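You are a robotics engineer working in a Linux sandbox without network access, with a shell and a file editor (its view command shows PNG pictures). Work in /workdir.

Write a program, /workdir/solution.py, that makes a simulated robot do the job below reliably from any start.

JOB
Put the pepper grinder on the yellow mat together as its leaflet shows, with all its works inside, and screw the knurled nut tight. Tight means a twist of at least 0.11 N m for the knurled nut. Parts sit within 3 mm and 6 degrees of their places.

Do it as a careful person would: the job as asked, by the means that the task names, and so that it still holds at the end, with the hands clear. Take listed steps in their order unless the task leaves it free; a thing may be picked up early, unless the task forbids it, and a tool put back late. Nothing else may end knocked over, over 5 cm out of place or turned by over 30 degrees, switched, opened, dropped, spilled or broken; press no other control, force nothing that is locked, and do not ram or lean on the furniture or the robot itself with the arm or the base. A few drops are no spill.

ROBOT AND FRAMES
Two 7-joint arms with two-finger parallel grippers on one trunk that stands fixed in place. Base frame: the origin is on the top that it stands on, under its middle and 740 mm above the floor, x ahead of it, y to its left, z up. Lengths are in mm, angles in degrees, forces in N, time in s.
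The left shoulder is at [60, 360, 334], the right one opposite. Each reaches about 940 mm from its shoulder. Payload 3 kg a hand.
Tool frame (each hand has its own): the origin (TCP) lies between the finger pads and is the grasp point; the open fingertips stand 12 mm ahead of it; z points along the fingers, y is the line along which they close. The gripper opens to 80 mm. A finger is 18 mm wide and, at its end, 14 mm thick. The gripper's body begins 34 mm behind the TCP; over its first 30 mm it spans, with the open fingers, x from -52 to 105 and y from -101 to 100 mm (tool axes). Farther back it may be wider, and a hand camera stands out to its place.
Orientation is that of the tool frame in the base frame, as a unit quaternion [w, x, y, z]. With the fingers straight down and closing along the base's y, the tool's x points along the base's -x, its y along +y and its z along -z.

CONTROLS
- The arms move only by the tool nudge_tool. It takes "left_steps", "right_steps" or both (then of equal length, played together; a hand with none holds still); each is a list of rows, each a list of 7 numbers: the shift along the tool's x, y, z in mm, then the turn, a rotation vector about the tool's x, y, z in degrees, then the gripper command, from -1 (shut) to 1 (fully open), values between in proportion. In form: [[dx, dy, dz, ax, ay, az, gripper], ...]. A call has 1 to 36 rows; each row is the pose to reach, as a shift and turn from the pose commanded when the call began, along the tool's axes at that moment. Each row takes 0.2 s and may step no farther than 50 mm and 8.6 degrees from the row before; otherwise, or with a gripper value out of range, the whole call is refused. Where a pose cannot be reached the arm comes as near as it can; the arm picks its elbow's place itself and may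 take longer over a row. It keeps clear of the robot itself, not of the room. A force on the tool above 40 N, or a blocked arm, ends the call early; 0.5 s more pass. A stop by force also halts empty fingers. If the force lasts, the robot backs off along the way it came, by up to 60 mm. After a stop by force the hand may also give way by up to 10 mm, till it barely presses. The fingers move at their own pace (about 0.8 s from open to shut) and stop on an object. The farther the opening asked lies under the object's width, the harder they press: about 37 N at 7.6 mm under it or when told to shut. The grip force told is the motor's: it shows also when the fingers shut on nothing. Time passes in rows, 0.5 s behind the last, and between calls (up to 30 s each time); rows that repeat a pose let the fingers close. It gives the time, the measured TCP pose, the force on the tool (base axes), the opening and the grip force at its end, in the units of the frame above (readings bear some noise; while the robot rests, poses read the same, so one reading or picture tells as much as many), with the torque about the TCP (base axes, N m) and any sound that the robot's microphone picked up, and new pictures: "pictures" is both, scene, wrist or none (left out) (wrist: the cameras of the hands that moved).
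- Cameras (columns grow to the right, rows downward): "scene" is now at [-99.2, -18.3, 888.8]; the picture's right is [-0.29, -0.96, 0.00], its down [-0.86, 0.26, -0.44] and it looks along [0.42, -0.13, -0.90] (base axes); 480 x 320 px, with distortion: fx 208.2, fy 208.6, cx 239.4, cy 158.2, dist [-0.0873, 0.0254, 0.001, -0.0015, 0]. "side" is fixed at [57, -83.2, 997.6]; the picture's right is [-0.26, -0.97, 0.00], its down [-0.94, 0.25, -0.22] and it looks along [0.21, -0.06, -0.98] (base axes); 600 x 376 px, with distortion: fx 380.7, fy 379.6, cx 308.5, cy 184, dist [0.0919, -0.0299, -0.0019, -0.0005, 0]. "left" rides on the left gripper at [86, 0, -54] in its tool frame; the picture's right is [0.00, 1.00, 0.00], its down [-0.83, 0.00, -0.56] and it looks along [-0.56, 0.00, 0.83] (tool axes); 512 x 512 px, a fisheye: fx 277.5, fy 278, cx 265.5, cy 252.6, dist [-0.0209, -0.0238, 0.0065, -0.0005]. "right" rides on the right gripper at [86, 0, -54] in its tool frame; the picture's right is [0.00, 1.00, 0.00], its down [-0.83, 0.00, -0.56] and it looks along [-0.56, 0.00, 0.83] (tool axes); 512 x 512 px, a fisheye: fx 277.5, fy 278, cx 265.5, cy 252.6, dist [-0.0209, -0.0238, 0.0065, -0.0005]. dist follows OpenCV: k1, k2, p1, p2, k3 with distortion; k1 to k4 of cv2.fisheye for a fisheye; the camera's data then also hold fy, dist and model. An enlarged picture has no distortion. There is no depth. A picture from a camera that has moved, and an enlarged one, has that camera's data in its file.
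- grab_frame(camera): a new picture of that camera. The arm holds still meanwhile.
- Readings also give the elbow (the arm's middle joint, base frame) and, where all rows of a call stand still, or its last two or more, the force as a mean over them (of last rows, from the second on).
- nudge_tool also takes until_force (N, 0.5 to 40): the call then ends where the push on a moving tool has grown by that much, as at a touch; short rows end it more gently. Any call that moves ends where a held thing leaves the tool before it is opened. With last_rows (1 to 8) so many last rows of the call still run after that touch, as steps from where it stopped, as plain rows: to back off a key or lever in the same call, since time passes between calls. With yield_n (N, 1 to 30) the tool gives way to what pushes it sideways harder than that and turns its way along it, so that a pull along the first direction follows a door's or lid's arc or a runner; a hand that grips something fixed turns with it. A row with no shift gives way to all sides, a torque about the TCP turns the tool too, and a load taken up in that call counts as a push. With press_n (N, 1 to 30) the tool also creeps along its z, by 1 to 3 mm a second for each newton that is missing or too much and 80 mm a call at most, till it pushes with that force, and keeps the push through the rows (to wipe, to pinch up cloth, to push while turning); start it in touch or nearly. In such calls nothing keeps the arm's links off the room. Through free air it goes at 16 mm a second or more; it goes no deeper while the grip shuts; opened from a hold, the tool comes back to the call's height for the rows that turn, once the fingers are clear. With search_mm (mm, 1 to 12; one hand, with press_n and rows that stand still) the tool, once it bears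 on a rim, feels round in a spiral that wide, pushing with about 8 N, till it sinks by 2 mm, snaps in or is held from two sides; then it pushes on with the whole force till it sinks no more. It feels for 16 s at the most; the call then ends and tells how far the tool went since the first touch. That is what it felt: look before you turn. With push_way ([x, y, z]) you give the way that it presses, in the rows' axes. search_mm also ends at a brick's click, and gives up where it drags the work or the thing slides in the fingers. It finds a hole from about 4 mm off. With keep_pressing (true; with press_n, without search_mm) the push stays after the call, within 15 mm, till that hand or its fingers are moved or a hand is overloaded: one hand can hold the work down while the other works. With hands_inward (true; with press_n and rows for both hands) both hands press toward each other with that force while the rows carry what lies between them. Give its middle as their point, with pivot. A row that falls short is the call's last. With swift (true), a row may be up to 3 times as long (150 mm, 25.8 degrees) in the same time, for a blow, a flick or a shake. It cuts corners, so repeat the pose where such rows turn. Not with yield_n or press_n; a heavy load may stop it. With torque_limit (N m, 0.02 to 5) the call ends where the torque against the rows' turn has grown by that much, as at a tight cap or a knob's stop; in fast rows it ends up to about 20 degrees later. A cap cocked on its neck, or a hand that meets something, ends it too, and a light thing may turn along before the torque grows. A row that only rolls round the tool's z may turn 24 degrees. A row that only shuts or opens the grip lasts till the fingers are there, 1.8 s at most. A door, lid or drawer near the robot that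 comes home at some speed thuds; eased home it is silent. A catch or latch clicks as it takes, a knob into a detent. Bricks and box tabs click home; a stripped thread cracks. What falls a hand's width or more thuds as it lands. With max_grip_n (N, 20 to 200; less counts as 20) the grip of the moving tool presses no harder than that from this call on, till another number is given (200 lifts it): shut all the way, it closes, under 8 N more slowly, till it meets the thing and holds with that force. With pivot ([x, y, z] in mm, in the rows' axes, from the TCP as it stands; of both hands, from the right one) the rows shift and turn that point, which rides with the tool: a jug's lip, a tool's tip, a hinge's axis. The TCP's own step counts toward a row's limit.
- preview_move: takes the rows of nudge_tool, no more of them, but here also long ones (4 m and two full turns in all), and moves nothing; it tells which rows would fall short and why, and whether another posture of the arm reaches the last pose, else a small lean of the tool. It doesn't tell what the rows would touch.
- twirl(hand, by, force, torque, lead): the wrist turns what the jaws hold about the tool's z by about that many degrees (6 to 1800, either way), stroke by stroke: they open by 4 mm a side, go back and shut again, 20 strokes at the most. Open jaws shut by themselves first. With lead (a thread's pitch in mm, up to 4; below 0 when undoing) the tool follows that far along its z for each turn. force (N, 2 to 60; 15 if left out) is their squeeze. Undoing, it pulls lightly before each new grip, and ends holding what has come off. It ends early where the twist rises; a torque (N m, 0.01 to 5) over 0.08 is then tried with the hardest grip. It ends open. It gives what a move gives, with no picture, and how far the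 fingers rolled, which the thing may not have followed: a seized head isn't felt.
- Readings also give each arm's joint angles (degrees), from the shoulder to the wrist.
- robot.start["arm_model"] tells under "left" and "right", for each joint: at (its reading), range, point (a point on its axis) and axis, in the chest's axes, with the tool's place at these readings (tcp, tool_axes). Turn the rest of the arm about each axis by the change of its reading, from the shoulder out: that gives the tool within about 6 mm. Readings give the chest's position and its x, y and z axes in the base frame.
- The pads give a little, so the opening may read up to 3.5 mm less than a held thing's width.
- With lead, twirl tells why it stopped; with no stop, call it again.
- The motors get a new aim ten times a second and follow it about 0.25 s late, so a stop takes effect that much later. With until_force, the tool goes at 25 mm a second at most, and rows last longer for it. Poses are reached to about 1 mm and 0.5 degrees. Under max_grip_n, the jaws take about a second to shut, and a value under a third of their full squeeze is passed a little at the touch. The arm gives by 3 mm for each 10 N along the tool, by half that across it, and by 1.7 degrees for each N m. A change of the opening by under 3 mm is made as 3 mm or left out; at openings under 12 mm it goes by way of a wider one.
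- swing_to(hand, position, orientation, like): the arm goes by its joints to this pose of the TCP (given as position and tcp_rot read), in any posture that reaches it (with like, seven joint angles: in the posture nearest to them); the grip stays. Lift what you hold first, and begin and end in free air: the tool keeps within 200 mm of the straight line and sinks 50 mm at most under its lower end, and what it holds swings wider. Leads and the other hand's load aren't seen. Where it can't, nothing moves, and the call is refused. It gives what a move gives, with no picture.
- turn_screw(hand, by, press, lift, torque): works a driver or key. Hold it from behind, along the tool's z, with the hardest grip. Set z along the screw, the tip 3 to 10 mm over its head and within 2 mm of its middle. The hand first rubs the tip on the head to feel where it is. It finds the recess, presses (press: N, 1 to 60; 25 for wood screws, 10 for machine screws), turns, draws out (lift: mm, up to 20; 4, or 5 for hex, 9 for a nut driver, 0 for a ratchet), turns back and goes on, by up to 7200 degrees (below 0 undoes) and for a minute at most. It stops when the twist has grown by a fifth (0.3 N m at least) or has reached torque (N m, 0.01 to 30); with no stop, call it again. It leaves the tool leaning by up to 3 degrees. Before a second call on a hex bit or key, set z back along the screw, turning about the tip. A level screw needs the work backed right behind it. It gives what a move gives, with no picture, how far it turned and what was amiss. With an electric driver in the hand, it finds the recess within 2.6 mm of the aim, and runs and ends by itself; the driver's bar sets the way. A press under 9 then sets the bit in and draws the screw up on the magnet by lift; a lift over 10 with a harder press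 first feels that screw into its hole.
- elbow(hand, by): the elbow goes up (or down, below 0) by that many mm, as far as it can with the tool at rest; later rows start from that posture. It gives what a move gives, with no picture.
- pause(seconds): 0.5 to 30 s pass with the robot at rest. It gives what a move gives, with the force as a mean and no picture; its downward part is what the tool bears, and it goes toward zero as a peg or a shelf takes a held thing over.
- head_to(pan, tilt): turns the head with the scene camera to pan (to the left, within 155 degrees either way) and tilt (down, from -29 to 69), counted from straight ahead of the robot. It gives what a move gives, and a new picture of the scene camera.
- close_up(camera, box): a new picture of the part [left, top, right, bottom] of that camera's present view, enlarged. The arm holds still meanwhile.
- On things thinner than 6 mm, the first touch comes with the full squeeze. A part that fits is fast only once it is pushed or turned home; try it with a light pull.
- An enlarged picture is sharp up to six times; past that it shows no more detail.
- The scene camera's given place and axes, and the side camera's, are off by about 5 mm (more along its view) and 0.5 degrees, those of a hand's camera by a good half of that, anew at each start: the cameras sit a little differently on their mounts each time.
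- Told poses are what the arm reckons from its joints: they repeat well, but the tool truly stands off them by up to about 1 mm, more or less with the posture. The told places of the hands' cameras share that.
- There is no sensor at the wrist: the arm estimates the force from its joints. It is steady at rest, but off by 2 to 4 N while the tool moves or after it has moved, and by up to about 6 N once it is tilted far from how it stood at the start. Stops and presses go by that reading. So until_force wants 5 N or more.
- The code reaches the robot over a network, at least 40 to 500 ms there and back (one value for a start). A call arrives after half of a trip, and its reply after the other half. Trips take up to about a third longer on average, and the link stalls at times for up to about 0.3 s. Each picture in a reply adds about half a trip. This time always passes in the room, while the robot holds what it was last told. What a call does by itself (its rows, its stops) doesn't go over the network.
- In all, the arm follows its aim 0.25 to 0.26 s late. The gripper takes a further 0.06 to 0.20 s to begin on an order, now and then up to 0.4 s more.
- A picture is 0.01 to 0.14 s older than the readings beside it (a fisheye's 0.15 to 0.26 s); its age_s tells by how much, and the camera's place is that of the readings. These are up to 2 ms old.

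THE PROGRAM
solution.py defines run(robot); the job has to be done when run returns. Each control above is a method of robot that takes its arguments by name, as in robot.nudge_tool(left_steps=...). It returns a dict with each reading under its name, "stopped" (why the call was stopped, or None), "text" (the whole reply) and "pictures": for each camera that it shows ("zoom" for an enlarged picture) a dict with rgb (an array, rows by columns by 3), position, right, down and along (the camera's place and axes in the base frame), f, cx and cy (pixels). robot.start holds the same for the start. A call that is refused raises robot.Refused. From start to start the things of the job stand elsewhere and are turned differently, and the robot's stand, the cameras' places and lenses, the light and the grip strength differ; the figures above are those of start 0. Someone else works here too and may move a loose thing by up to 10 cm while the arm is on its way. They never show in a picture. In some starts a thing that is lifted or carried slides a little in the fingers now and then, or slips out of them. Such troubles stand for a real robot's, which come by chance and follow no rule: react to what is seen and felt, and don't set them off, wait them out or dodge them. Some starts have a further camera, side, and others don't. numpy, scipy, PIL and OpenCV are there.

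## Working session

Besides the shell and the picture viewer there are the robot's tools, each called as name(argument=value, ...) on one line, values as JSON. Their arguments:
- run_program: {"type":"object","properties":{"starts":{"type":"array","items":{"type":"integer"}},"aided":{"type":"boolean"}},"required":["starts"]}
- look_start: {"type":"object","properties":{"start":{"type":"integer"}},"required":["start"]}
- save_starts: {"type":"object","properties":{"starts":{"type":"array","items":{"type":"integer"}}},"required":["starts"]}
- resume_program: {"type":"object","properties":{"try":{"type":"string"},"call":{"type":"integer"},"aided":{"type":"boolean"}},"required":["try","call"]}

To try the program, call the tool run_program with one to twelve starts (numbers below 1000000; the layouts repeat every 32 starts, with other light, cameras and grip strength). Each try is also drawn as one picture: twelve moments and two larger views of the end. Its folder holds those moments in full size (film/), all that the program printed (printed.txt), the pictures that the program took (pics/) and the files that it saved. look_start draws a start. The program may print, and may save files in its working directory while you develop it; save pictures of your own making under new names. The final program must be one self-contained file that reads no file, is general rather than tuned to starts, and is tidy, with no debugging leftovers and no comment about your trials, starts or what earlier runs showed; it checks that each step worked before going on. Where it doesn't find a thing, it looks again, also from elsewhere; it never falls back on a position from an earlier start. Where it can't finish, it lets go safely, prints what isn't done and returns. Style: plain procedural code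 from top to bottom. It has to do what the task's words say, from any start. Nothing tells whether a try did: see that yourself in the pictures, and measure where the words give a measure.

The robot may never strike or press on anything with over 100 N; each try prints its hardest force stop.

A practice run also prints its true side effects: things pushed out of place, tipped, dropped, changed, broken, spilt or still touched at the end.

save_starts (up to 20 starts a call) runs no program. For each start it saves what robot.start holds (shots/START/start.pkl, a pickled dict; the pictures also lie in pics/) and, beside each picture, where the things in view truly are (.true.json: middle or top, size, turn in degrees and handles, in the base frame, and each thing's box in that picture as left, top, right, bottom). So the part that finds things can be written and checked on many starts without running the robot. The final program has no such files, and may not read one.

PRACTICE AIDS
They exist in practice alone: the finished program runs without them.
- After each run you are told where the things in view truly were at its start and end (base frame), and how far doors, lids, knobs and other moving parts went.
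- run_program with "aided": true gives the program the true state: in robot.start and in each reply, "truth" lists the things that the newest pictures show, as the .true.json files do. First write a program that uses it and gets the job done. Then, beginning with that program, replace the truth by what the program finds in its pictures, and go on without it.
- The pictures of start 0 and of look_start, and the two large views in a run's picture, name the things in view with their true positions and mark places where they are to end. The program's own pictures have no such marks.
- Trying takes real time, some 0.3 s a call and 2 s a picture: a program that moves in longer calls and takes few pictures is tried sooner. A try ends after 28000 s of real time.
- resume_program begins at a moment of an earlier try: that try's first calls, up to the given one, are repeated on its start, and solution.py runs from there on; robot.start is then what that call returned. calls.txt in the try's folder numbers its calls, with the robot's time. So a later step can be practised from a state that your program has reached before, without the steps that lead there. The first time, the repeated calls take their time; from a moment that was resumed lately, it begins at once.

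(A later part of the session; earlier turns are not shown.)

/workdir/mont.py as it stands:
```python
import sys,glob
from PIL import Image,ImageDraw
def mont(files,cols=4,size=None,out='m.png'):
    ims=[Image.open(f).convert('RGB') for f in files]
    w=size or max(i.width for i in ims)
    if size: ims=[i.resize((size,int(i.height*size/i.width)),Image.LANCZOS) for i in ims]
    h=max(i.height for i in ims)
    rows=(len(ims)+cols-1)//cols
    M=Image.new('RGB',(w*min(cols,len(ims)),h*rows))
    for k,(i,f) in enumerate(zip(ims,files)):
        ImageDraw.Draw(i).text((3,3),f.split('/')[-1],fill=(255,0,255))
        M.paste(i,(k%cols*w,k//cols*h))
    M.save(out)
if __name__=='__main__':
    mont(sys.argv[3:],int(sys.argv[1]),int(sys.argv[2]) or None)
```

run_program(starts=[64,65,66,67,68,69,70,71,72,73])

```text
start 64: the program ran to its end; ended at 1052 s after 526 calls; force stops 0; side effects: none; picture: runs/060_start64/film.png
truly, at the start (base frame, mm): grinder spindle middle [178.0, -190.0, 67.0], turned 105.0 degrees; grinding cone middle [228.0, -273.0, 9.0], turned 104.0 degrees; grinding ring middle [443.0, -158.0, 9.0], turned -150.0 degrees; grinder spring middle [385.0, -106.0, 10.0], turned 152.0 degrees; grinder body middle [341.0, -32.0, 43.0], turned 149.0 degrees; guide bush middle [261.0, -79.0, 6.0], turned 43.0 degrees; grinder head middle [326.0, -175.0, 18.0], turned -63.0 degrees; knurled nut middle [331.0, -341.0, 9.0], turned -138.0 degrees; leaflet middle [627.0, -195.0, 133.0], turned -94.0 degrees; cheese slate middle [425.0, 95.0, 7.0], turned -90.0 degrees; goat cheese box middle [425.0, 180.0, 14.0], turned -80.0 degrees; leaflet middle [634.0, 295.0, 133.0], turned -90.0 degrees; cheese safe roof middle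 [290.0, 132.0, 16.0], turned -90.0 degrees
truly, at the end (base frame, mm): grinder spindle middle [429.0, -284.0, 67.0], turned -121.0 degrees; grinding cone middle [428.0, -284.0, 15.0], turned -31.0 degrees; grinding ring middle [428.0, -284.0, 15.0], turned -168.0 degrees; grinder spring middle [428.0, -283.0, 33.0], turned 138.0 degrees; grinder body middle [428.0, -284.0, 49.0], turned -89.0 degrees; guide bush middle [428.0, -284.0, 92.0], turned -95.0 degrees; grinder head middle [428.0, -284.0, 110.0], turned -123.0 degrees; knurled nut middle [429.0, -284.0, 136.0], turned 126.0 degrees; leaflet middle [627.0, -195.0, 133.0], turned -94.0 degrees; gauze panel middle [346.0, 450.0, 48.0], turned -90.0 degrees; gauze panel middle [388.0, 450.0, 48.0], turned -90.0 degrees; gauze panel middle [304.0, 450.0, 48.0], turned -90.0 degrees; gauze panel middle [262.0, 450.0, 48.0], turned -90.0 degrees; cheese safe frame middle [328.0, 295.0, 57.0], turned -90.0 degrees; panel holder middle [325.0, 450.0, 9.0], turned -90.0 degrees; cheese slate middle [425.0, 95.0, 7.0], turned -90.0 degrees
The pepper grinder is put together and its nut is tight.

start 65: the program ran to its end; ended at 1043 s after 536 calls; force stops 0; side effects: none; picture: runs/060_start65/film.png
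truly, at the start (base frame, mm): grinder spindle middle [452.0, -218.0, 67.0], turned -98.0 degrees; grinding cone middle [160.0, -256.0, 9.0], turned -76.0 degrees; grinding ring middle [290.0, -124.0, 9.0], turned 81.0 degrees; grinder spring middle [419.0, -290.0, 10.0], turned 32.0 degrees; grinder body middle [172.0, -98.0, 43.0], turned 11.0 degrees; guide bush middle [435.0, -100.0, 6.0], turned -82.0 degrees; grinder head middle [336.0, -281.0, 18.0], turned -112.0 degrees; knurled nut middle [266.0, -192.0, 9.0], turned 31.0 degrees; leaflet middle [636.0, -200.0, 133.0], turned -88.0 degrees; cheese slate middle [425.0, 95.0, 7.0], turned -90.0 degrees; goat cheese box middle [425.0, 180.0, 14.0], turned -80.0 degrees; leaflet middle [634.0, 295.0, 133.0], turned -90.0 degrees; leaflet middle [951.0, 105.0, 133.0], turned 90.0 degrees
truly, at the end (base frame, mm): grinder spindle middle [453.0, -222.0, 67.0], turned 104.0 degrees; grinding cone middle [453.0, -222.0, 15.0], turned 14.0 degrees; grinding ring middle [454.0, -222.0, 15.0], turned -18.0 degrees; grinder spring middle [453.0, -221.0, 33.0], turned -4.0 degrees; grinder body middle [453.0, -222.0, 49.0], turned -109.0 degrees; guide bush middle [453.0, -222.0, 92.0], turned 94.0 degrees; grinder head middle [453.0, -222.0, 110.0], turned -174.0 degrees; knurled nut middle [453.0, -222.0, 136.0], turned 43.0 degrees; leaflet middle [636.0, -200.0, 133.0], turned -88.0 degrees; gauze panel middle [346.0, 450.0, 48.0], turned -90.0 degrees; gauze panel middle [388.0, 450.0, 48.0], turned -90.0 degrees; gauze panel middle [304.0, 450.0, 48.0], turned -90.0 degrees; cheese slate middle [425.0, 95.0, 7.0], turned -90.0 degrees; gauze panel middle [262.0, 450.0, 48.0], turned -90.0 degrees; cheese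 safe frame middle [328.0, 295.0, 57.0], turned -90.0 degrees; panel holder middle [325.0, 450.0, 9.0], turned -90.0 degrees
The pepper grinder is put together and its nut is tight.

start 66: the program ran to its end; ended at 1164 s after 608 calls; force stops 0; side effects: none; picture: runs/060_start66/film.png
truly, at the start (base frame, mm): grinder spindle middle [257.0, -257.0, 67.0], turned 83.0 degrees; grinding cone middle [374.0, -383.0, 9.0], turned 131.0 degrees; grinding ring middle [421.0, -452.0, 9.0], turned 75.0 degrees; grinder spring middle [288.0, -135.0, 10.0], turned -5.0 degrees; grinder body middle [452.0, -348.0, 43.0], turned -88.0 degrees; guide bush middle [356.0, -279.0, 6.0], turned 93.0 degrees; grinder head middle [249.0, -429.0, 18.0], turned -42.0 degrees; knurled nut middle [373.0, -219.0, 9.0], turned 7.0 degrees; leaflet middle [637.0, -288.0, 133.0], turned -91.0 degrees; leaflet middle [634.0, 195.0, 133.0], turned -90.0 degrees; cheese slate middle [425.0, -5.0, 7.0], turned -90.0 degrees; goat cheese box middle [425.0, 80.0, 14.0], turned -80.0 degrees; cheese safe roof middle [290.0, 32.0, 16.0], turned -90.0 degrees; leaflet middle [951.0, 5.0, 133.0], turned 90.0 degrees; cheese safe frame middle [328.0, 195.0, 57.0], turned -90.0 degrees
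truly, at the end (base frame, mm): grinder spindle middle [424.0, -156.0, 67.0], turned -90.0 degrees; grinding cone middle [424.0, -156.0, 15.0], turned 1.0 degrees; grinding ring middle [424.0, -155.0, 15.0], turned -103.0 degrees; grinder spring middle [424.0, -156.0, 33.0], turned 92.0 degrees; grinder body middle [424.0, -156.0, 49.0], turned -88.0 degrees; guide bush middle [424.0, -156.0, 92.0], turned 167.0 degrees; grinder head middle [424.0, -155.0, 110.0], turned 177.0 degrees; knurled nut middle [424.0, -156.0, 136.0], turned -36.0 degrees; cheese slate middle [425.0, -5.0, 7.0], turned -90.0 degrees; cheese safe roof middle [290.0, 32.0, 16.0], turned -90.0 degrees; goat cheese box middle [425.0, 80.0, 14.0], turned -80.0 degrees; gauze panel middle [346.0, 350.0, 48.0], turned -90.0 degrees; gauze panel middle [388.0, 350.0, 48.0], turned -90.0 degrees; gauze panel middle [304.0, 350.0, 48.0], turned -90.0 degrees; leaflet middle [637.0, -288.0, 133.0], turned -91.0 degrees; gauze panel middle [262.0, 350.0, 48.0], turned -90.0 degrees
Looking round again: the body is not where it was.
The pepper grinder is put together and its nut is tight.

start 67: the program ran to its end; ended at 1580 s after 855 calls; force stops 0; side effects: none; picture: runs/060_start67/film.png
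truly, at the start (base frame, mm): grinder spindle middle [252.0, -229.0, 67.0], turned 41.0 degrees; grinding cone middle [304.0, -127.0, 9.0], turned -97.0 degrees; grinding ring middle [417.0, -96.0, 9.0], turned 19.0 degrees; grinder spring middle [315.0, -76.0, 10.0], turned 106.0 degrees; grinder body middle [111.0, -80.0, 43.0], turned 107.0 degrees; guide bush middle [321.0, -346.0, 6.0], turned 17.0 degrees; grinder head middle [344.0, -192.0, 18.0], turned 85.0 degrees; knurled nut middle [325.0, -297.0, 9.0], turned 5.0 degrees; leaflet middle [626.0, -193.0, 133.0], turned -90.0 degrees; leaflet middle [634.0, 295.0, 133.0], turned -90.0 degrees; cheese slate middle [425.0, 95.0, 7.0], turned -90.0 degrees; leaflet middle [951.0, 105.0, 133.0], turned 90.0 degrees; goat cheese box middle [425.0, 180.0, 14.0], turned -80.0 degrees
truly, at the end (base frame, mm): grinder spindle middle [436.0, -360.0, 67.0], turned -172.0 degrees; grinding cone middle [436.0, -360.0, 15.0], turned 98.0 degrees; grinding ring middle [436.0, -360.0, 15.0], turned 111.0 degrees; grinder spring middle [436.0, -360.0, 33.0], turned -85.0 degrees; grinder body middle [436.0, -360.0, 49.0], turned 1.0 degrees; guide bush middle [435.0, -360.0, 93.0], turned 30.0 degrees; grinder head middle [435.0, -360.0, 110.0], turned 6.0 degrees; knurled nut middle [436.0, -360.0, 136.0], turned -24.0 degrees; leaflet middle [626.0, -193.0, 133.0], turned -90.0 degrees; gauze panel middle [346.0, 450.0, 48.0], turned -90.0 degrees; gauze panel middle [388.0, 450.0, 48.0], turned -90.0 degrees; gauze panel middle [304.0, 450.0, 48.0], turned -90.0 degrees; gauze panel middle [262.0, 450.0, 48.0], turned -90.0 degrees; cheese safe frame middle [328.0, 295.0, 57.0], turned -90.0 degrees; panel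 holder middle [325.0, 450.0, 9.0], turned -90.0 degrees; thumb nut middle [219.0, 330.0, 8.0], turned -90.0 degrees
Looking round again: the nut slipped out of the fingers.
Looking round again: the nut slipped out of the fingers.
Looking round again: the nut slipped out of the fingers.
Looking round again: the spindle is not where it was.
The pepper grinder is put together and its nut is tight.

start 68: the program ran to its end; ended at 1638 s after 937 calls; force stops 1, the hardest at 40 N; side effects: none; picture: runs/060_start68/film.png
truly, at the start (base frame, mm): grinder spindle middle [402.0, -232.0, 67.0], turned 110.0 degrees; grinding cone middle [187.0, -126.0, 9.0], turned 123.0 degrees; grinding ring middle [222.0, -253.0, 9.0], turned 0.0 degrees; grinder spring middle [439.0, -149.0, 10.0], turned 97.0 degrees; grinder body middle [298.0, -133.0, 43.0], turned -116.0 degrees; guide bush middle [302.0, -305.0, 6.0], turned 99.0 degrees; grinder head middle [420.0, -26.0, 18.0], turned -15.0 degrees; knurled nut middle [193.0, -312.0, 9.0], turned -40.0 degrees; leaflet middle [625.0, -166.0, 133.0], turned -91.0 degrees; cheese slate middle [425.0, 95.0, 7.0], turned -90.0 degrees; goat cheese box middle [425.0, 180.0, 14.0], turned -80.0 degrees; cheese safe roof middle [290.0, 132.0, 16.0], turned -90.0 degrees; leaflet middle [634.0, 295.0, 133.0], turned -90.0 degrees
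truly, at the end (base frame, mm): grinder spindle middle [399.0, -229.0, 67.0], turned -11.0 degrees; grinding cone middle [399.0, -230.0, 15.0], turned 79.0 degrees; grinding ring middle [398.0, -229.0, 15.0], turned -178.0 degrees; grinder spring middle [399.0, -229.0, 33.0], turned -111.0 degrees; grinder body middle [399.0, -230.0, 49.0], turned 53.0 degrees; guide bush middle [399.0, -229.0, 92.0], turned 76.0 degrees; grinder head middle [399.0, -230.0, 110.0], turned -104.0 degrees; knurled nut middle [399.0, -229.0, 136.0], turned -119.0 degrees; leaflet middle [625.0, -166.0, 133.0], turned -91.0 degrees; gauze panel middle [346.0, 450.0, 48.0], turned -90.0 degrees; gauze panel middle [388.0, 450.0, 48.0], turned -90.0 degrees; gauze panel middle [304.0, 450.0, 48.0], turned -90.0 degrees; gauze panel middle [262.0, 450.0, 48.0], turned -90.0 degrees; cheese slate middle [425.0, 95.0, 7.0], turned -90.0 degrees; cheese safe frame middle [328.0, 295.0, 57.0], turned -90.0 degrees; panel holder middle [325.0, 450.0, 9.0], turned -90.0 degrees
Looking round again: the cone slipped out of the fingers.
Looking round again: the cone had to be pushed aside.
Looking round again: the cone slipped out of the fingers.
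Looking round again: the cone slipped out of the fingers.
Looking round again: the body slipped out of the fingers.
Looking round again: the toppled body has been turned.
Looking round again: the head slipped out of the fingers.
Looking round again: the toppled head has been turned.
Looking round again: the toppled head has been turned.
The pepper grinder is put together and its nut is tight.

start 69: the program ran to its end; ended at 1312 s after 583 calls; force stops 0; side effects: none; picture: runs/060_start69/film.png
truly, at the start (base frame, mm): grinder spindle middle [454.0, -233.0, 67.0], turned -18.0 degrees; grinding cone middle [464.0, -168.0, 9.0], turned 87.0 degrees; grinding ring middle [325.0, -152.0, 9.0], turned 99.0 degrees; grinder spring middle [214.0, -269.0, 10.0], turned -152.0 degrees; grinder body middle [392.0, 12.0, 43.0], turned -77.0 degrees; guide bush middle [459.0, -318.0, 6.0], turned -146.0 degrees; grinder head middle [289.0, -364.0, 18.0], turned 46.0 degrees; knurled nut middle [313.0, -264.0, 9.0], turned 88.0 degrees; leaflet middle [622.0, -160.0, 133.0], turned -92.0 degrees; cheese slate middle [425.0, 95.0, 7.0], turned -90.0 degrees; goat cheese box middle [425.0, 180.0, 14.0], turned -80.0 degrees; cheese safe roof middle [290.0, 132.0, 16.0], turned -90.0 degrees
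truly, at the end (base frame, mm): grinder spindle middle [453.0, -232.0, 67.0], turned -161.0 degrees; grinding cone middle [453.0, -232.0, 15.0], turned -71.0 degrees; grinding ring middle [453.0, -232.0, 15.0], turned 0.0 degrees; grinder spring middle [453.0, -232.0, 33.0], turned 117.0 degrees; grinder body middle [453.0, -231.0, 49.0], turned -139.0 degrees; guide bush middle [453.0, -231.0, 92.0], turned 167.0 degrees; grinder head middle [453.0, -232.0, 110.0], turned 16.0 degrees; knurled nut middle [453.0, -232.0, 136.0], turned 130.0 degrees; leaflet middle [622.0, -160.0, 133.0], turned -92.0 degrees; gauze panel middle [346.0, 450.0, 48.0], turned -90.0 degrees; gauze panel middle [388.0, 450.0, 48.0], turned -90.0 degrees; gauze panel middle [304.0, 450.0, 48.0], turned -90.0 degrees; gauze panel middle [262.0, 450.0, 48.0], turned -90.0 degrees; cheese slate middle [425.0, 95.0, 7.0], turned -90.0 degrees; cheese safe frame middle [328.0, 295.0, 57.0], turned -90.0 degrees; panel holder middle [325.0, 450.0, 9.0], turned -90.0 degrees
Looking round again: the ring is not where it was.
The pepper grinder is put together and its nut is tight.

start 70: the program ran to its end; ended at 1252 s after 690 calls; force stops 0; side effects: none; picture: runs/060_start70/film.png
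truly, at the start (base frame, mm): grinder spindle middle [441.0, -198.0, 67.0], turned 134.0 degrees; grinding cone middle [253.0, -357.0, 9.0], turned -52.0 degrees; grinding ring middle [457.0, -377.0, 9.0], turned 72.0 degrees; grinder spring middle [266.0, -253.0, 10.0], turned -96.0 degrees; grinder body middle [165.0, -126.0, 43.0], turned 140.0 degrees; guide bush middle [332.0, -355.0, 6.0], turned -77.0 degrees; grinder head middle [440.0, -54.0, 18.0], turned 104.0 degrees; knurled nut middle [213.0, -264.0, 9.0], turned -80.0 degrees; leaflet middle [625.0, -179.0, 133.0], turned -91.0 degrees; cheese slate middle [425.0, 95.0, 7.0], turned -90.0 degrees; goat cheese box middle [425.0, 180.0, 14.0], turned -80.0 degrees; leaflet middle [634.0, 295.0, 133.0], turned -90.0 degrees; cheese safe roof middle [290.0, 132.0, 16.0], turned -90.0 degrees; leaflet middle [951.0, 105.0, 133.0], turned 90.0 degrees
truly, at the end (base frame, mm): grinder spindle middle [438.0, -196.0, 67.0], turned -17.0 degrees; grinding cone middle [439.0, -196.0, 15.0], turned -106.0 degrees; grinding ring middle [438.0, -196.0, 15.0], turned 82.0 degrees; grinder body middle [438.0, -196.0, 49.0], turned 7.0 degrees; guide bush middle [438.0, -196.0, 92.0], turned 129.0 degrees; grinder head middle [438.0, -196.0, 110.0], turned -19.0 degrees; knurled nut middle [438.0, -196.0, 136.0], turned 157.0 degrees; leaflet middle [625.0, -179.0, 133.0], turned -91.0 degrees; cheese slate middle [425.0, 95.0, 7.0], turned -90.0 degrees; gauze panel middle [346.0, 450.0, 48.0], turned -90.0 degrees; gauze panel middle [388.0, 450.0, 48.0], turned -90.0 degrees; gauze panel middle [304.0, 450.0, 48.0], turned -90.0 degrees; gauze panel middle [262.0, 450.0, 48.0], turned -90.0 degrees; cheese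 safe frame middle [328.0, 295.0, 57.0], turned -90.0 degrees; cheese safe roof middle [290.0, 132.0, 16.0], turned -90.0 degrees; panel holder middle [325.0, 450.0, 9.0], turned -90.0 degrees
Looking round again: the bush slipped out of the fingers.
Looking round again: the bush slipped out of the fingers.
Looking round again: the nut slipped out of the fingers.
Looking round again: the nut slipped out of the fingers.
The pepper grinder is put together and its nut is tight.

start 71: the program ran to its end; ended at 2014 s after 980 calls; force stops 0; side effects: none; picture: runs/060_start71/film.png
truly, at the start (base frame, mm): grinder spindle middle [453.0, -83.0, 67.0], turned 13.0 degrees; grinding cone middle [444.0, -256.0, 9.0], turned 20.0 degrees; grinding ring middle [307.0, -205.0, 9.0], turned 77.0 degrees; grinder spring middle [436.0, -139.0, 10.0], turned -94.0 degrees; grinder body middle [302.0, -63.0, 43.0], turned -77.0 degrees; guide bush middle [188.0, -63.0, 6.0], turned -174.0 degrees; grinder head middle [236.0, -217.0, 18.0], turned -17.0 degrees; knurled nut middle [386.0, -292.0, 9.0], turned -175.0 degrees; leaflet middle [638.0, -161.0, 133.0], turned -90.0 degrees; cheese slate middle [425.0, 95.0, 7.0], turned -90.0 degrees; leaflet middle [634.0, 295.0, 133.0], turned -90.0 degrees; goat cheese box middle [425.0, 180.0, 14.0], turned -80.0 degrees; cheese safe roof middle [290.0, 132.0, 16.0], turned -90.0 degrees; cheese safe frame middle [328.0, 295.0, 57.0], turned -90.0 degrees; leaflet middle [951.0, 105.0, 133.0], turned 90.0 degrees
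truly, at the end (base frame, mm): grinder spindle middle [454.0, -82.0, 67.0], turned -158.0 degrees; grinding cone middle [454.0, -83.0, 15.0], turned -70.0 degrees; grinding ring middle [454.0, -83.0, 15.0], turned -38.0 degrees; grinder spring middle [454.0, -82.0, 33.0], turned -69.0 degrees; grinder body middle [454.0, -83.0, 49.0], turned 62.0 degrees; guide bush middle [454.0, -83.0, 92.0], turned 33.0 degrees; grinder head middle [454.0, -82.0, 110.0], turned -74.0 degrees; knurled nut middle [454.0, -82.0, 136.0], turned 159.0 degrees; cheese slate middle [425.0, 95.0, 7.0], turned -90.0 degrees; leaflet middle [638.0, -161.0, 133.0], turned -90.0 degrees; cheese safe roof middle [290.0, 132.0, 16.0], turned -90.0 degrees; goat cheese box middle [425.0, 180.0, 14.0], turned -80.0 degrees; gauze panel middle [346.0, 450.0, 48.0], turned -90.0 degrees; gauze panel middle [388.0, 450.0, 48.0], turned -90.0 degrees; gauze panel middle [304.0, 450.0, 48.0], turned -90.0 degrees; gauze panel middle [262.0, 450.0, 48.0], turned -90.0 degrees
Looking round again: the cone slipped out of the fingers.
Looking round again: the cone is not where it was.
Looking round again: the toppled cone has been turned.
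Looking round again: the toppled cone has been turned.
Looking round again: the nut slipped out of the fingers.
Looking round again: the toppled nut has been turned.
Looking round again: the nut slipped out of the fingers.
Looking round again: the toppled nut has been turned.
The pepper grinder is put together and its nut is tight.

start 72: the program ran to its end; ended at 1213 s after 582 calls; force stops 0; side effects: none; picture: runs/060_start72/film.png
truly, at the start (base frame, mm): grinder spindle middle [195.0, -631.0, 67.0], turned -170.0 degrees; grinding cone middle [389.0, -569.0, 9.0], turned 58.0 degrees; grinding ring middle [314.0, -384.0, 9.0], turned -136.0 degrees; grinder spring middle [300.0, -283.0, 10.0], turned 96.0 degrees; grinder body middle [351.0, -481.0, 43.0], turned 22.0 degrees; guide bush middle [477.0, -580.0, 6.0], turned -83.0 degrees; grinder head middle [438.0, -436.0, 18.0], turned -63.0 degrees; knurled nut middle [270.0, -662.0, 9.0], turned 13.0 degrees; leaflet middle [634.0, -5.0, 133.0], turned -90.0 degrees; leaflet middle [630.0, -449.0, 133.0], turned -87.0 degrees; goat cheese box middle [425.0, -120.0, 14.0], turned -80.0 degrees; gauze panel middle [388.0, 150.0, 48.0], turned -90.0 degrees; cheese safe frame middle [328.0, -5.0, 57.0], turned -90.0 degrees; gauze panel middle [346.0, 150.0, 48.0], turned -90.0 degrees; cheese slate middle [425.0, -205.0, 7.0], turned -90.0 degrees; cheese safe roof middle [290.0, -168.0, 16.0], turned -90.0 degrees
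truly, at the end (base frame, mm): grinder spindle middle [349.0, -634.0, 67.0], turned 69.0 degrees; grinding cone middle [349.0, -634.0, 15.0], turned -20.0 degrees; grinding ring middle [349.0, -634.0, 15.0], turned -50.0 degrees; grinder spring middle [349.0, -634.0, 33.0], turned 179.0 degrees; grinder body middle [350.0, -634.0, 49.0], turned -153.0 degrees; guide bush middle [349.0, -634.0, 92.0], turned 136.0 degrees; grinder head middle [349.0, -634.0, 110.0], turned 157.0 degrees; knurled nut middle [349.0, -634.0, 136.0], turned -20.0 degrees; leaflet middle [630.0, -449.0, 133.0], turned -87.0 degrees; gauze panel middle [346.0, 150.0, 48.0], turned -90.0 degrees; gauze panel middle [388.0, 150.0, 48.0], turned -90.0 degrees; gauze panel middle [304.0, 150.0, 48.0], turned -90.0 degrees; gauze panel middle [262.0, 150.0, 48.0], turned -90.0 degrees
Looking round again: the body is not where it was.
The pepper grinder is put together and its nut is tight.

start 73: the program ran to its end; ended at 1091 s after 525 calls; force stops 0; side effects: none; picture: runs/060_start73/film.png
truly, at the start (base frame, mm): grinder spindle middle [282.0, -245.0, 67.0], turned -147.0 degrees; grinding cone middle [327.0, -159.0, 9.0], turned 154.0 degrees; grinding ring middle [482.0, -283.0, 9.0], turned 30.0 degrees; grinder spring middle [267.0, -145.0, 10.0], turned -165.0 degrees; grinder body middle [320.0, -84.0, 43.0], turned -100.0 degrees; guide bush middle [279.0, -314.0, 6.0], turned 97.0 degrees; grinder head middle [397.0, -249.0, 18.0], turned 55.0 degrees; knurled nut middle [256.0, -61.0, 9.0], turned -135.0 degrees; leaflet middle [637.0, -196.0, 133.0], turned -92.0 degrees; cheese slate middle [425.0, 95.0, 7.0], turned -90.0 degrees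; goat cheese box middle [425.0, 180.0, 14.0], turned -80.0 degrees; cheese safe roof middle [290.0, 132.0, 16.0], turned -90.0 degrees
truly, at the end (base frame, mm): grinder spindle middle [409.0, -151.0, 67.0], turned 37.0 degrees; grinding cone middle [409.0, -151.0, 15.0], turned 128.0 degrees; grinding ring middle [408.0, -151.0, 15.0], turned -21.0 degrees; grinder spring middle [409.0, -150.0, 33.0], turned 170.0 degrees; grinder body middle [408.0, -151.0, 49.0], turned -108.0 degrees; guide bush middle [409.0, -151.0, 92.0], turned -32.0 degrees; grinder head middle [409.0, -151.0, 110.0], turned 34.0 degrees; knurled nut middle [409.0, -151.0, 136.0], turned -108.0 degrees; leaflet middle [637.0, -196.0, 133.0], turned -92.0 degrees; cheese slate middle [425.0, 95.0, 7.0], turned -90.0 degrees; cheese safe roof middle [290.0, 132.0, 16.0], turned -90.0 degrees; gauze panel middle [346.0, 450.0, 48.0], turned -90.0 degrees; gauze panel middle [388.0, 450.0, 48.0], turned -90.0 degrees; gauze panel middle [304.0, 450.0, 48.0], turned -90.0 degrees; gauze panel middle [262.0, 450.0, 48.0], turned -90.0 degrees; goat cheese box middle [425.0, 180.0, 14.0], turned -80.0 degrees
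The pepper grinder is put together and its nut is tight.
```

```bash
cd /workdir; cmp solution.py old/final_v2.py && echo same; ls runs/060_start70/film; ls runs/060_start70/pics | grep png | tr '\n' ' '; echo; grep -v "nudge_tool$\|close_up$\|swing_to$\|preview_move$\|grab_frame$" runs/060_start68/calls.txt | head -20; ls runs/060_start68/pics | grep png | tr '\n' ' '
```

```text
same
00_0s.png
01_47s.png
02_97s.png
03_147s.png
04_203s.png
05_288s.png
06_407s.png
07_564s.png
08_784s.png
09_929s.png
10_1086s.png
11_1252s.png
000_left.png 000_right.png 000_scene.png 000_side.png 008_right.png 011_right.png 012_zoom.png 014_zoom.png 015_zoom.png 016_zoom.png 017_zoom.png 018_zoom.png 019_zoom.png 020_zoom.png 021_zoom.png 025_right.png 026_zoom.png 027_zoom.png 028_zoom.png 029_zoom.png 030_zoom.png 031_zoom.png 032_zoom.png 033_zoom.png 034_zoom.png 039_zoom.png 045_zoom.png 051_zoom.png 058_zoom.png 065_zoom.png 072_zoom.png 078_zoom.png 081_zoom.png 082_zoom.png 095_zoom.png 096_zoom.png 102_zoom.png 110_zoom.png 116_zoom.png 118_zoom.png 119_zoom.png 132_zoom.png 133_zoom.png 140_zoom.png 146_zoom.png 152_zoom.png 154_zoom.png 155_zoom.png 167_zoom.png 168_zoom.png 174_zoom.png 181_zoom.png 186_zoom.png 188_zoom.png 189_zoom.png 202_zoom.png 203_zoom.png 209_zoom.png 218_right.png 219_zoom.png 220_zoom.png 221_zoom.png 222_zoom.png 223_zoom.png 224_zoom.png 225_zoom.png 226_zoom.png 227_zoom.png 231_right.png 232_zoom.png 233_zoom.png 234_zoom.png 235_zoom.png 236_zoom.png 237_zoom.png 238_zoom.png 239_zoom.png 240_zoom.png 245_zoom.png 251_zoom.png 256_right.png 257_zoom.png 258_zoom.png 259_zoom.png 260_zoom.png 261_zoom.png 262_zoom.png 263_zoom.png 264_zoom.png 265_zoom.png 268_right.png 269_zoom.png 270_zoom.png 271_zoom.png 272_zoom.png 273_zoom.png 274_zoom.png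 275_zoom.png 276_zoom.png 277_zoom.png 282_zoom.png 288_zoom.png 294_zoom.png 296_zoom.png 297_zoom.png 309_zoom.png 311_zoom.png 329_zoom.png 330_zoom.png 335_zoom.png 342_zoom.png 347_zoom.png 349_zoom.png 350_zoom.png 362_zoom.png 363_zoom.png 368_zoom.png 374_zoom.png 380_zoom.png 385_zoom.png 394_zoom.png 400_zoom.png 405_zoom.png 410_zoom.png 416_zoom.png 425_right.png 426_zoom.png 427_zoom.png 428_zoom.png 429_zoom.png 430_zoom.png 431_zoom.png 432_zoom.png 433_zoom.png 434_zoom.png 438_right.png 439_zoom.png 440_zoom.png 441_zoom.png 442_zoom.png 443_zoom.png 444_zoom.png 445_zoom.png 446_zoom.png 447_zoom.png 451_zoom.png 456_zoom.png 462_zoom.png 467_zoom.png 472_zoom.png 479_zoom.png 483_right.png 484_zoom.png 485_zoom.png 486_zoom.png 487_zoom.png 488_zoom.png 489_zoom.png 490_zoom.png 491_zoom.png 492_zoom.png 495_right.png 496_zoom.png 497_zoom.png 498_zoom.png 499_zoom.png 500_zoom.png 501_zoom.png 502_zoom.png 503_zoom.png 504_zoom.png 509_zoom.png 514_zoom.png 519_zoom.png 524_zoom.png 530_zoom.png 536_zoom.png 541_zoom.png 543_zoom.png 544_zoom.png 555_zoom.png 564_zoom.png 574_zoom.png 583_zoom.png 592_zoom.png 602_zoom.png 611_zoom.png 621_zoom.png 623_zoom.png 640_zoom.png 663_zoom.png 680_zoom.png 703_zoom.png 721_zoom.png 743_zoom.png 
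000_left.png 000_right.png 000_scene.png 000_side.png 008_right.png 011_right.png 012_zoom.png 013_zoom.png 014_zoom.png 015_zoom.png 016_zoom.png 017_zoom.png 018_zoom.png 019_zoom.png 020_zoom.png 024_right.png 025_zoom.png 027_zoom.png 028_zoom.png 029_zoom.png 030_zoom.png 031_zoom.png 032_zoom.png 033_zoom.png 034_zoom.png 039_zoom.png 045_zoom.png 051_zoom.png 058_zoom.png 065_zoom.png 072_zoom.png 083_right.png 084_zoom.png 085_zoom.png 086_zoom.png 087_zoom.png 088_zoom.png 089_zoom.png 090_zoom.png 091_zoom.png 092_zoom.png 096_right.png 097_zoom.png 098_zoom.png 099_zoom.png 100_zoom.png 101_zoom.png 102_zoom.png 103_zoom.png 104_zoom.png 105_zoom.png 110_zoom.png 116_zoom.png 122_zoom.png 137_right.png 138_zoom.png 139_zoom.png 140_zoom.png 141_zoom.png 142_zoom.png 143_zoom.png 144_zoom.png 145_zoom.png 146_zoom.png 150_right.png 151_zoom.png 152_zoom.png 153_zoom.png 154_zoom.png 155_zoom.png 156_zoom.png 157_zoom.png 158_zoom.png 159_zoom.png 164_zoom.png 169_zoom.png 175_zoom.png 181_zoom.png 187_zoom.png 192_zoom.png 198_zoom.png 204_zoom.png 214_right.png 215_zoom.png 216_zoom.png 217_zoom.png 218_zoom.png 219_zoom.png 220_zoom.png 221_zoom.png 222_zoom.png 223_zoom.png 227_right.png 228_zoom.png 229_zoom.png 230_zoom.png 231_zoom.png 232_zoom.png 233_zoom.png 234_zoom.png 235_zoom.png 236_zoom.png 240_zoom.png 246_zoom.png 251_zoom.png 257_zoom.png 262_zoom.png 268_zoom.png 274_zoom.png 280_zoom.png 289_right.png 290_zoom.png 291_zoom.png 292_zoom.png 293_zoom.png 294_zoom.png 295_zoom.png 296_zoom.png 297_zoom.png 298_zoom.png 301_right.png 302_zoom.png 303_zoom.png 304_zoom.png 305_zoom.png 306_zoom.png 307_zoom.png 308_zoom.png 309_zoom.png 310_zoom.png 315_zoom.png 320_zoom.png 326_zoom.png 331_zoom.png 337_zoom.png 342_zoom.png 349_zoom.png 354_zoom.png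 356_zoom.png 357_zoom.png 369_zoom.png 370_zoom.png 375_zoom.png 381_zoom.png 387_zoom.png 389_zoom.png 390_zoom.png 401_zoom.png 402_zoom.png 408_zoom.png 414_zoom.png 419_zoom.png 421_zoom.png 422_zoom.png 434_zoom.png 435_zoom.png 440_zoom.png 448_right.png 449_zoom.png 450_zoom.png 452_zoom.png 453_zoom.png 454_zoom.png 455_zoom.png 456_zoom.png 457_zoom.png 458_zoom.png 461_right.png 462_zoom.png 463_zoom.png 464_zoom.png 465_zoom.png 466_zoom.png 467_zoom.png 468_zoom.png 469_zoom.png 470_zoom.png 474_zoom.png 481_zoom.png 487_zoom.png 495_right.png 496_zoom.png 497_zoom.png 499_zoom.png 500_zoom.png 501_zoom.png 502_zoom.png 503_zoom.png 504_zoom.png 505_zoom.png 508_right.png 509_zoom.png 510_zoom.png 511_zoom.png 512_zoom.png 513_zoom.png 514_zoom.png 515_zoom.png 516_zoom.png 517_zoom.png 521_zoom.png 527_zoom.png 533_zoom.png 535_zoom.png 536_zoom.png 547_zoom.png 548_zoom.png 554_zoom.png 560_zoom.png 565_zoom.png 567_zoom.png 568_zoom.png 579_zoom.png 581_zoom.png 596_zoom.png 597_zoom.png 602_zoom.png 611_right.png 612_zoom.png 613_zoom.png 614_zoom.png 615_zoom.png 616_zoom.png 617_zoom.png 618_zoom.png 619_zoom.png 620_zoom.png 624_right.png 625_zoom.png 626_zoom.png 627_zoom.png 628_zoom.png 629_zoom.png 630_zoom.png 631_zoom.png 632_zoom.png 633_zoom.png 637_zoom.png 643_zoom.png 647_zoom.png 656_right.png 657_zoom.png 658_zoom.png 659_zoom.png 660_zoom.png 661_zoom.png 662_zoom.png 663_zoom.png 664_zoom.png 665_zoom.png 668_right.png 669_zoom.png 670_zoom.png 671_zoom.png 672_zoom.png 673_zoom.png 674_zoom.png 675_zoom.png 676_zoom.png 677_zoom.png 682_zoom.png 688_zoom.png 692_zoom.png 700_right.png 701_zoom.png 702_zoom.png 703_zoom.png 704_zoom.png 705_zoom.png 706_zoom.png 707_zoom.png 708_zoom.png 709_zoom.png 712_right.png 713_zoom.png 714_zoom.png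 715_zoom.png 716_zoom.png 717_zoom.png 718_zoom.png 719_zoom.png 720_zoom.png 721_zoom.png 726_zoom.png 732_zoom.png 737_zoom.png 739_zoom.png 740_zoom.png 751_zoom.png 752_zoom.png 758_zoom.png 763_zoom.png 769_zoom.png 773_zoom.png 782_zoom.png 789_zoom.png 794_zoom.png 796_zoom.png 797_zoom.png 807_zoom.png 816_zoom.png 826_zoom.png 835_zoom.png 844_zoom.png 854_zoom.png 863_zoom.png 872_zoom.png 875_zoom.png 893_zoom.png 915_zoom.png 932_zoom.png 955_zoom.png 972_zoom.png 995_zoom.png 
```

View /workdir/runs/060_start68/film.png

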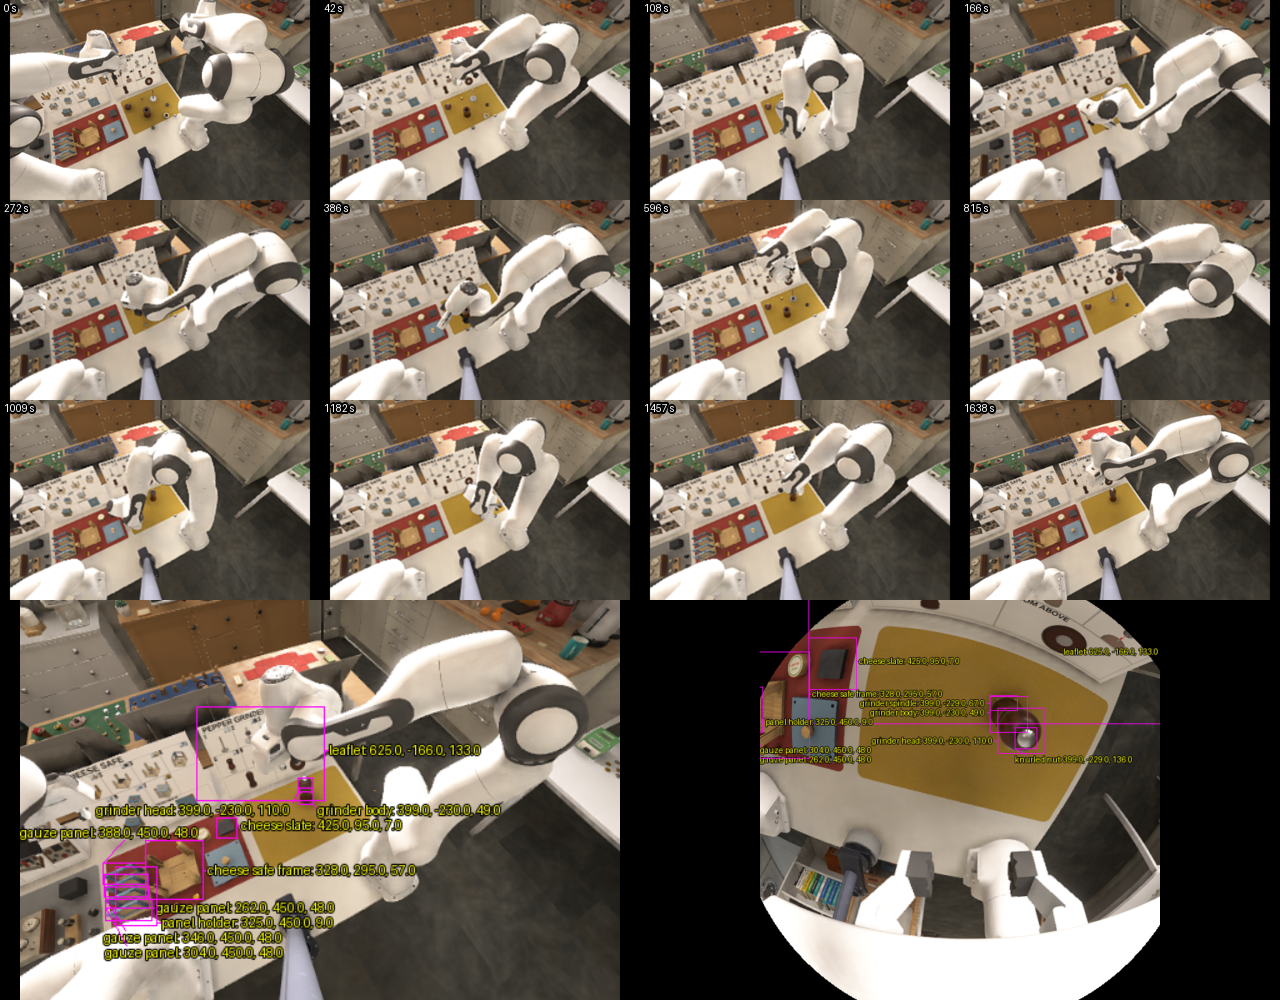

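```bash
cd /workdir && A=runs/060_start70/pics; B=runs/060_start68/pics; python mont.py 6 260 $A/140_zoom.png $A/146_zoom.png $A/155_zoom.png $A/168_zoom.png $A/186_zoom.png $A/203_zoom.png $B/072_zoom.png $B/083_right.png $B/110_zoom.png $B/116_zoom.png $B/122_zoom.png $B/137_right.png $B/164_zoom.png $B/169_zoom.png $B/175_zoom.png $B/187_zoom.png $B/204_zoom.png $B/214_right.png; grep -n "def push_aside" -A32 solution.py; sed -n 100,135p runs/060_start68/calls.txt | tr '\n' ';'; grep -l -i "force" runs/060_start68/pics/*.json | head
```

```text
1279:def push_aside(job, arm, name, ways):
1280-    """Pushes a part along the best of these ways, if one is in reach."""
1281-    arm.jaws = 0
1282-    if enter(job, arm, ways):
1283-        if slide(job, arm, arm.way.path[LEAD + 2], step=5, until_force=8):
1284-            slide(job, arm, arm.way.path[-1], step=3, until_force=10)
1285-            slide(job, arm, arm.aim + 6 * unit(arm.way.path[-2] - arm.way.path[-1]))
1286-        raise Retry(f"the {name} had to be pushed aside")
1287-
1288-
1289-def grip_grinder(job, arm):
1290-    """From the first stop of a way over the grinder, grips the spindle below its thread."""
1291-    look_at_spindle(job, arm, arm.way.path[LEAD:LEAD + 2])
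1292-    if not slide(job, arm, job.places["spindle"][:3] + GRINDER_GRIP * UP, step=4, until_force=8):
1293-        raise Retry("the fingers met something on the way to the spindle")
1294-    set_jaws(job, arm, 0, max_grip_n=GRIP)
1295-
1296-
1297-def tip_grinder(job, arm, name):
1298-    """Tips the grinder over the rim of its foot and draws it back, which leaves a part that lay on the foot on the mat."""
1299-    spindle, others, ways = job.places["spindle"], obstacles(job, [name, *job.done]), []
1300-    for yaw, side in product(spindle[5] + np.arange(0, 360, 90), (-1, 1)):
1301-        rots = np.array([tool_axes(yaw, side * lean) for lean in TIPPING])
1302-        downhill = side * rots[0][:, 0]
1303-        rim, end = spindle[:3] + FOOT_RADIUS * downhill, spindle[:3] - 35 * downhill
1304-        turns = rim + rots @ rots[0].T @ (spindle[:3] + GRINDER_GRIP * UP - rim)
1305-        stops = [spindle[:3] + 165 * UP + 20 * rots[0][:, 0], spindle[:3] + 165 * UP, *turns, end + (GRINDER_GRIP + 2) * UP]
1306-        way = way_down(arm, stops, rots[0], FREE_AIR + 15, -min(inside_mat(job, rim + 60 * downhill), 50) / 10)
1307-        way.rots[LEAD + 2:-1], way.tipped = rots, rots[np.argmax(TIPPING)]
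1308-        room = np.linalg.norm(others[:, :2] - end[:2], axis=1).min() > FOOT_RADIUS + 3
1309-        if room and handiness(job, arm, "spindle", end[None])[0] > -25 and not times_in_vain(job, way.tipped):
1310-            ways.append(way)
1311-    arm.jaws = WIDTH["spindle"] + JAW_ROOM
100 155.0 s swing_to;101 155.1 s preview_move;102 157.6 s nudge_tool;103 157.7 s close_up;104 161.4 s nudge_tool;105 165.8 s swing_to;106 165.9 s preview_move;107 174.2 s nudge_tool;108 177.1 s nudge_tool;109 180.6 s nudge_tool;110 181.4 s nudge_tool;111 182.8 s nudge_tool;112 185.5 s nudge_tool;113 187.1 s nudge_tool;114 190.0 s swing_to;115 190.1 s grab_frame;116 190.3 s close_up;117 190.4 s close_up;118 190.6 s close_up;119 190.8 s close_up;120 191.0 s close_up;121 191.2 s close_up;122 191.4 s close_up;123 191.6 s close_up;124 191.7 s close_up;125 193.2 s nudge_tool;126 198.7 s swing_to;127 198.9 s grab_frame;128 199.1 s close_up;129 199.2 s close_up;130 199.4 s close_up;131 199.6 s close_up;132 199.8 s close_up;133 200.1 s close_up;134 200.2 s close_up;135 200.4 s close_up;
```

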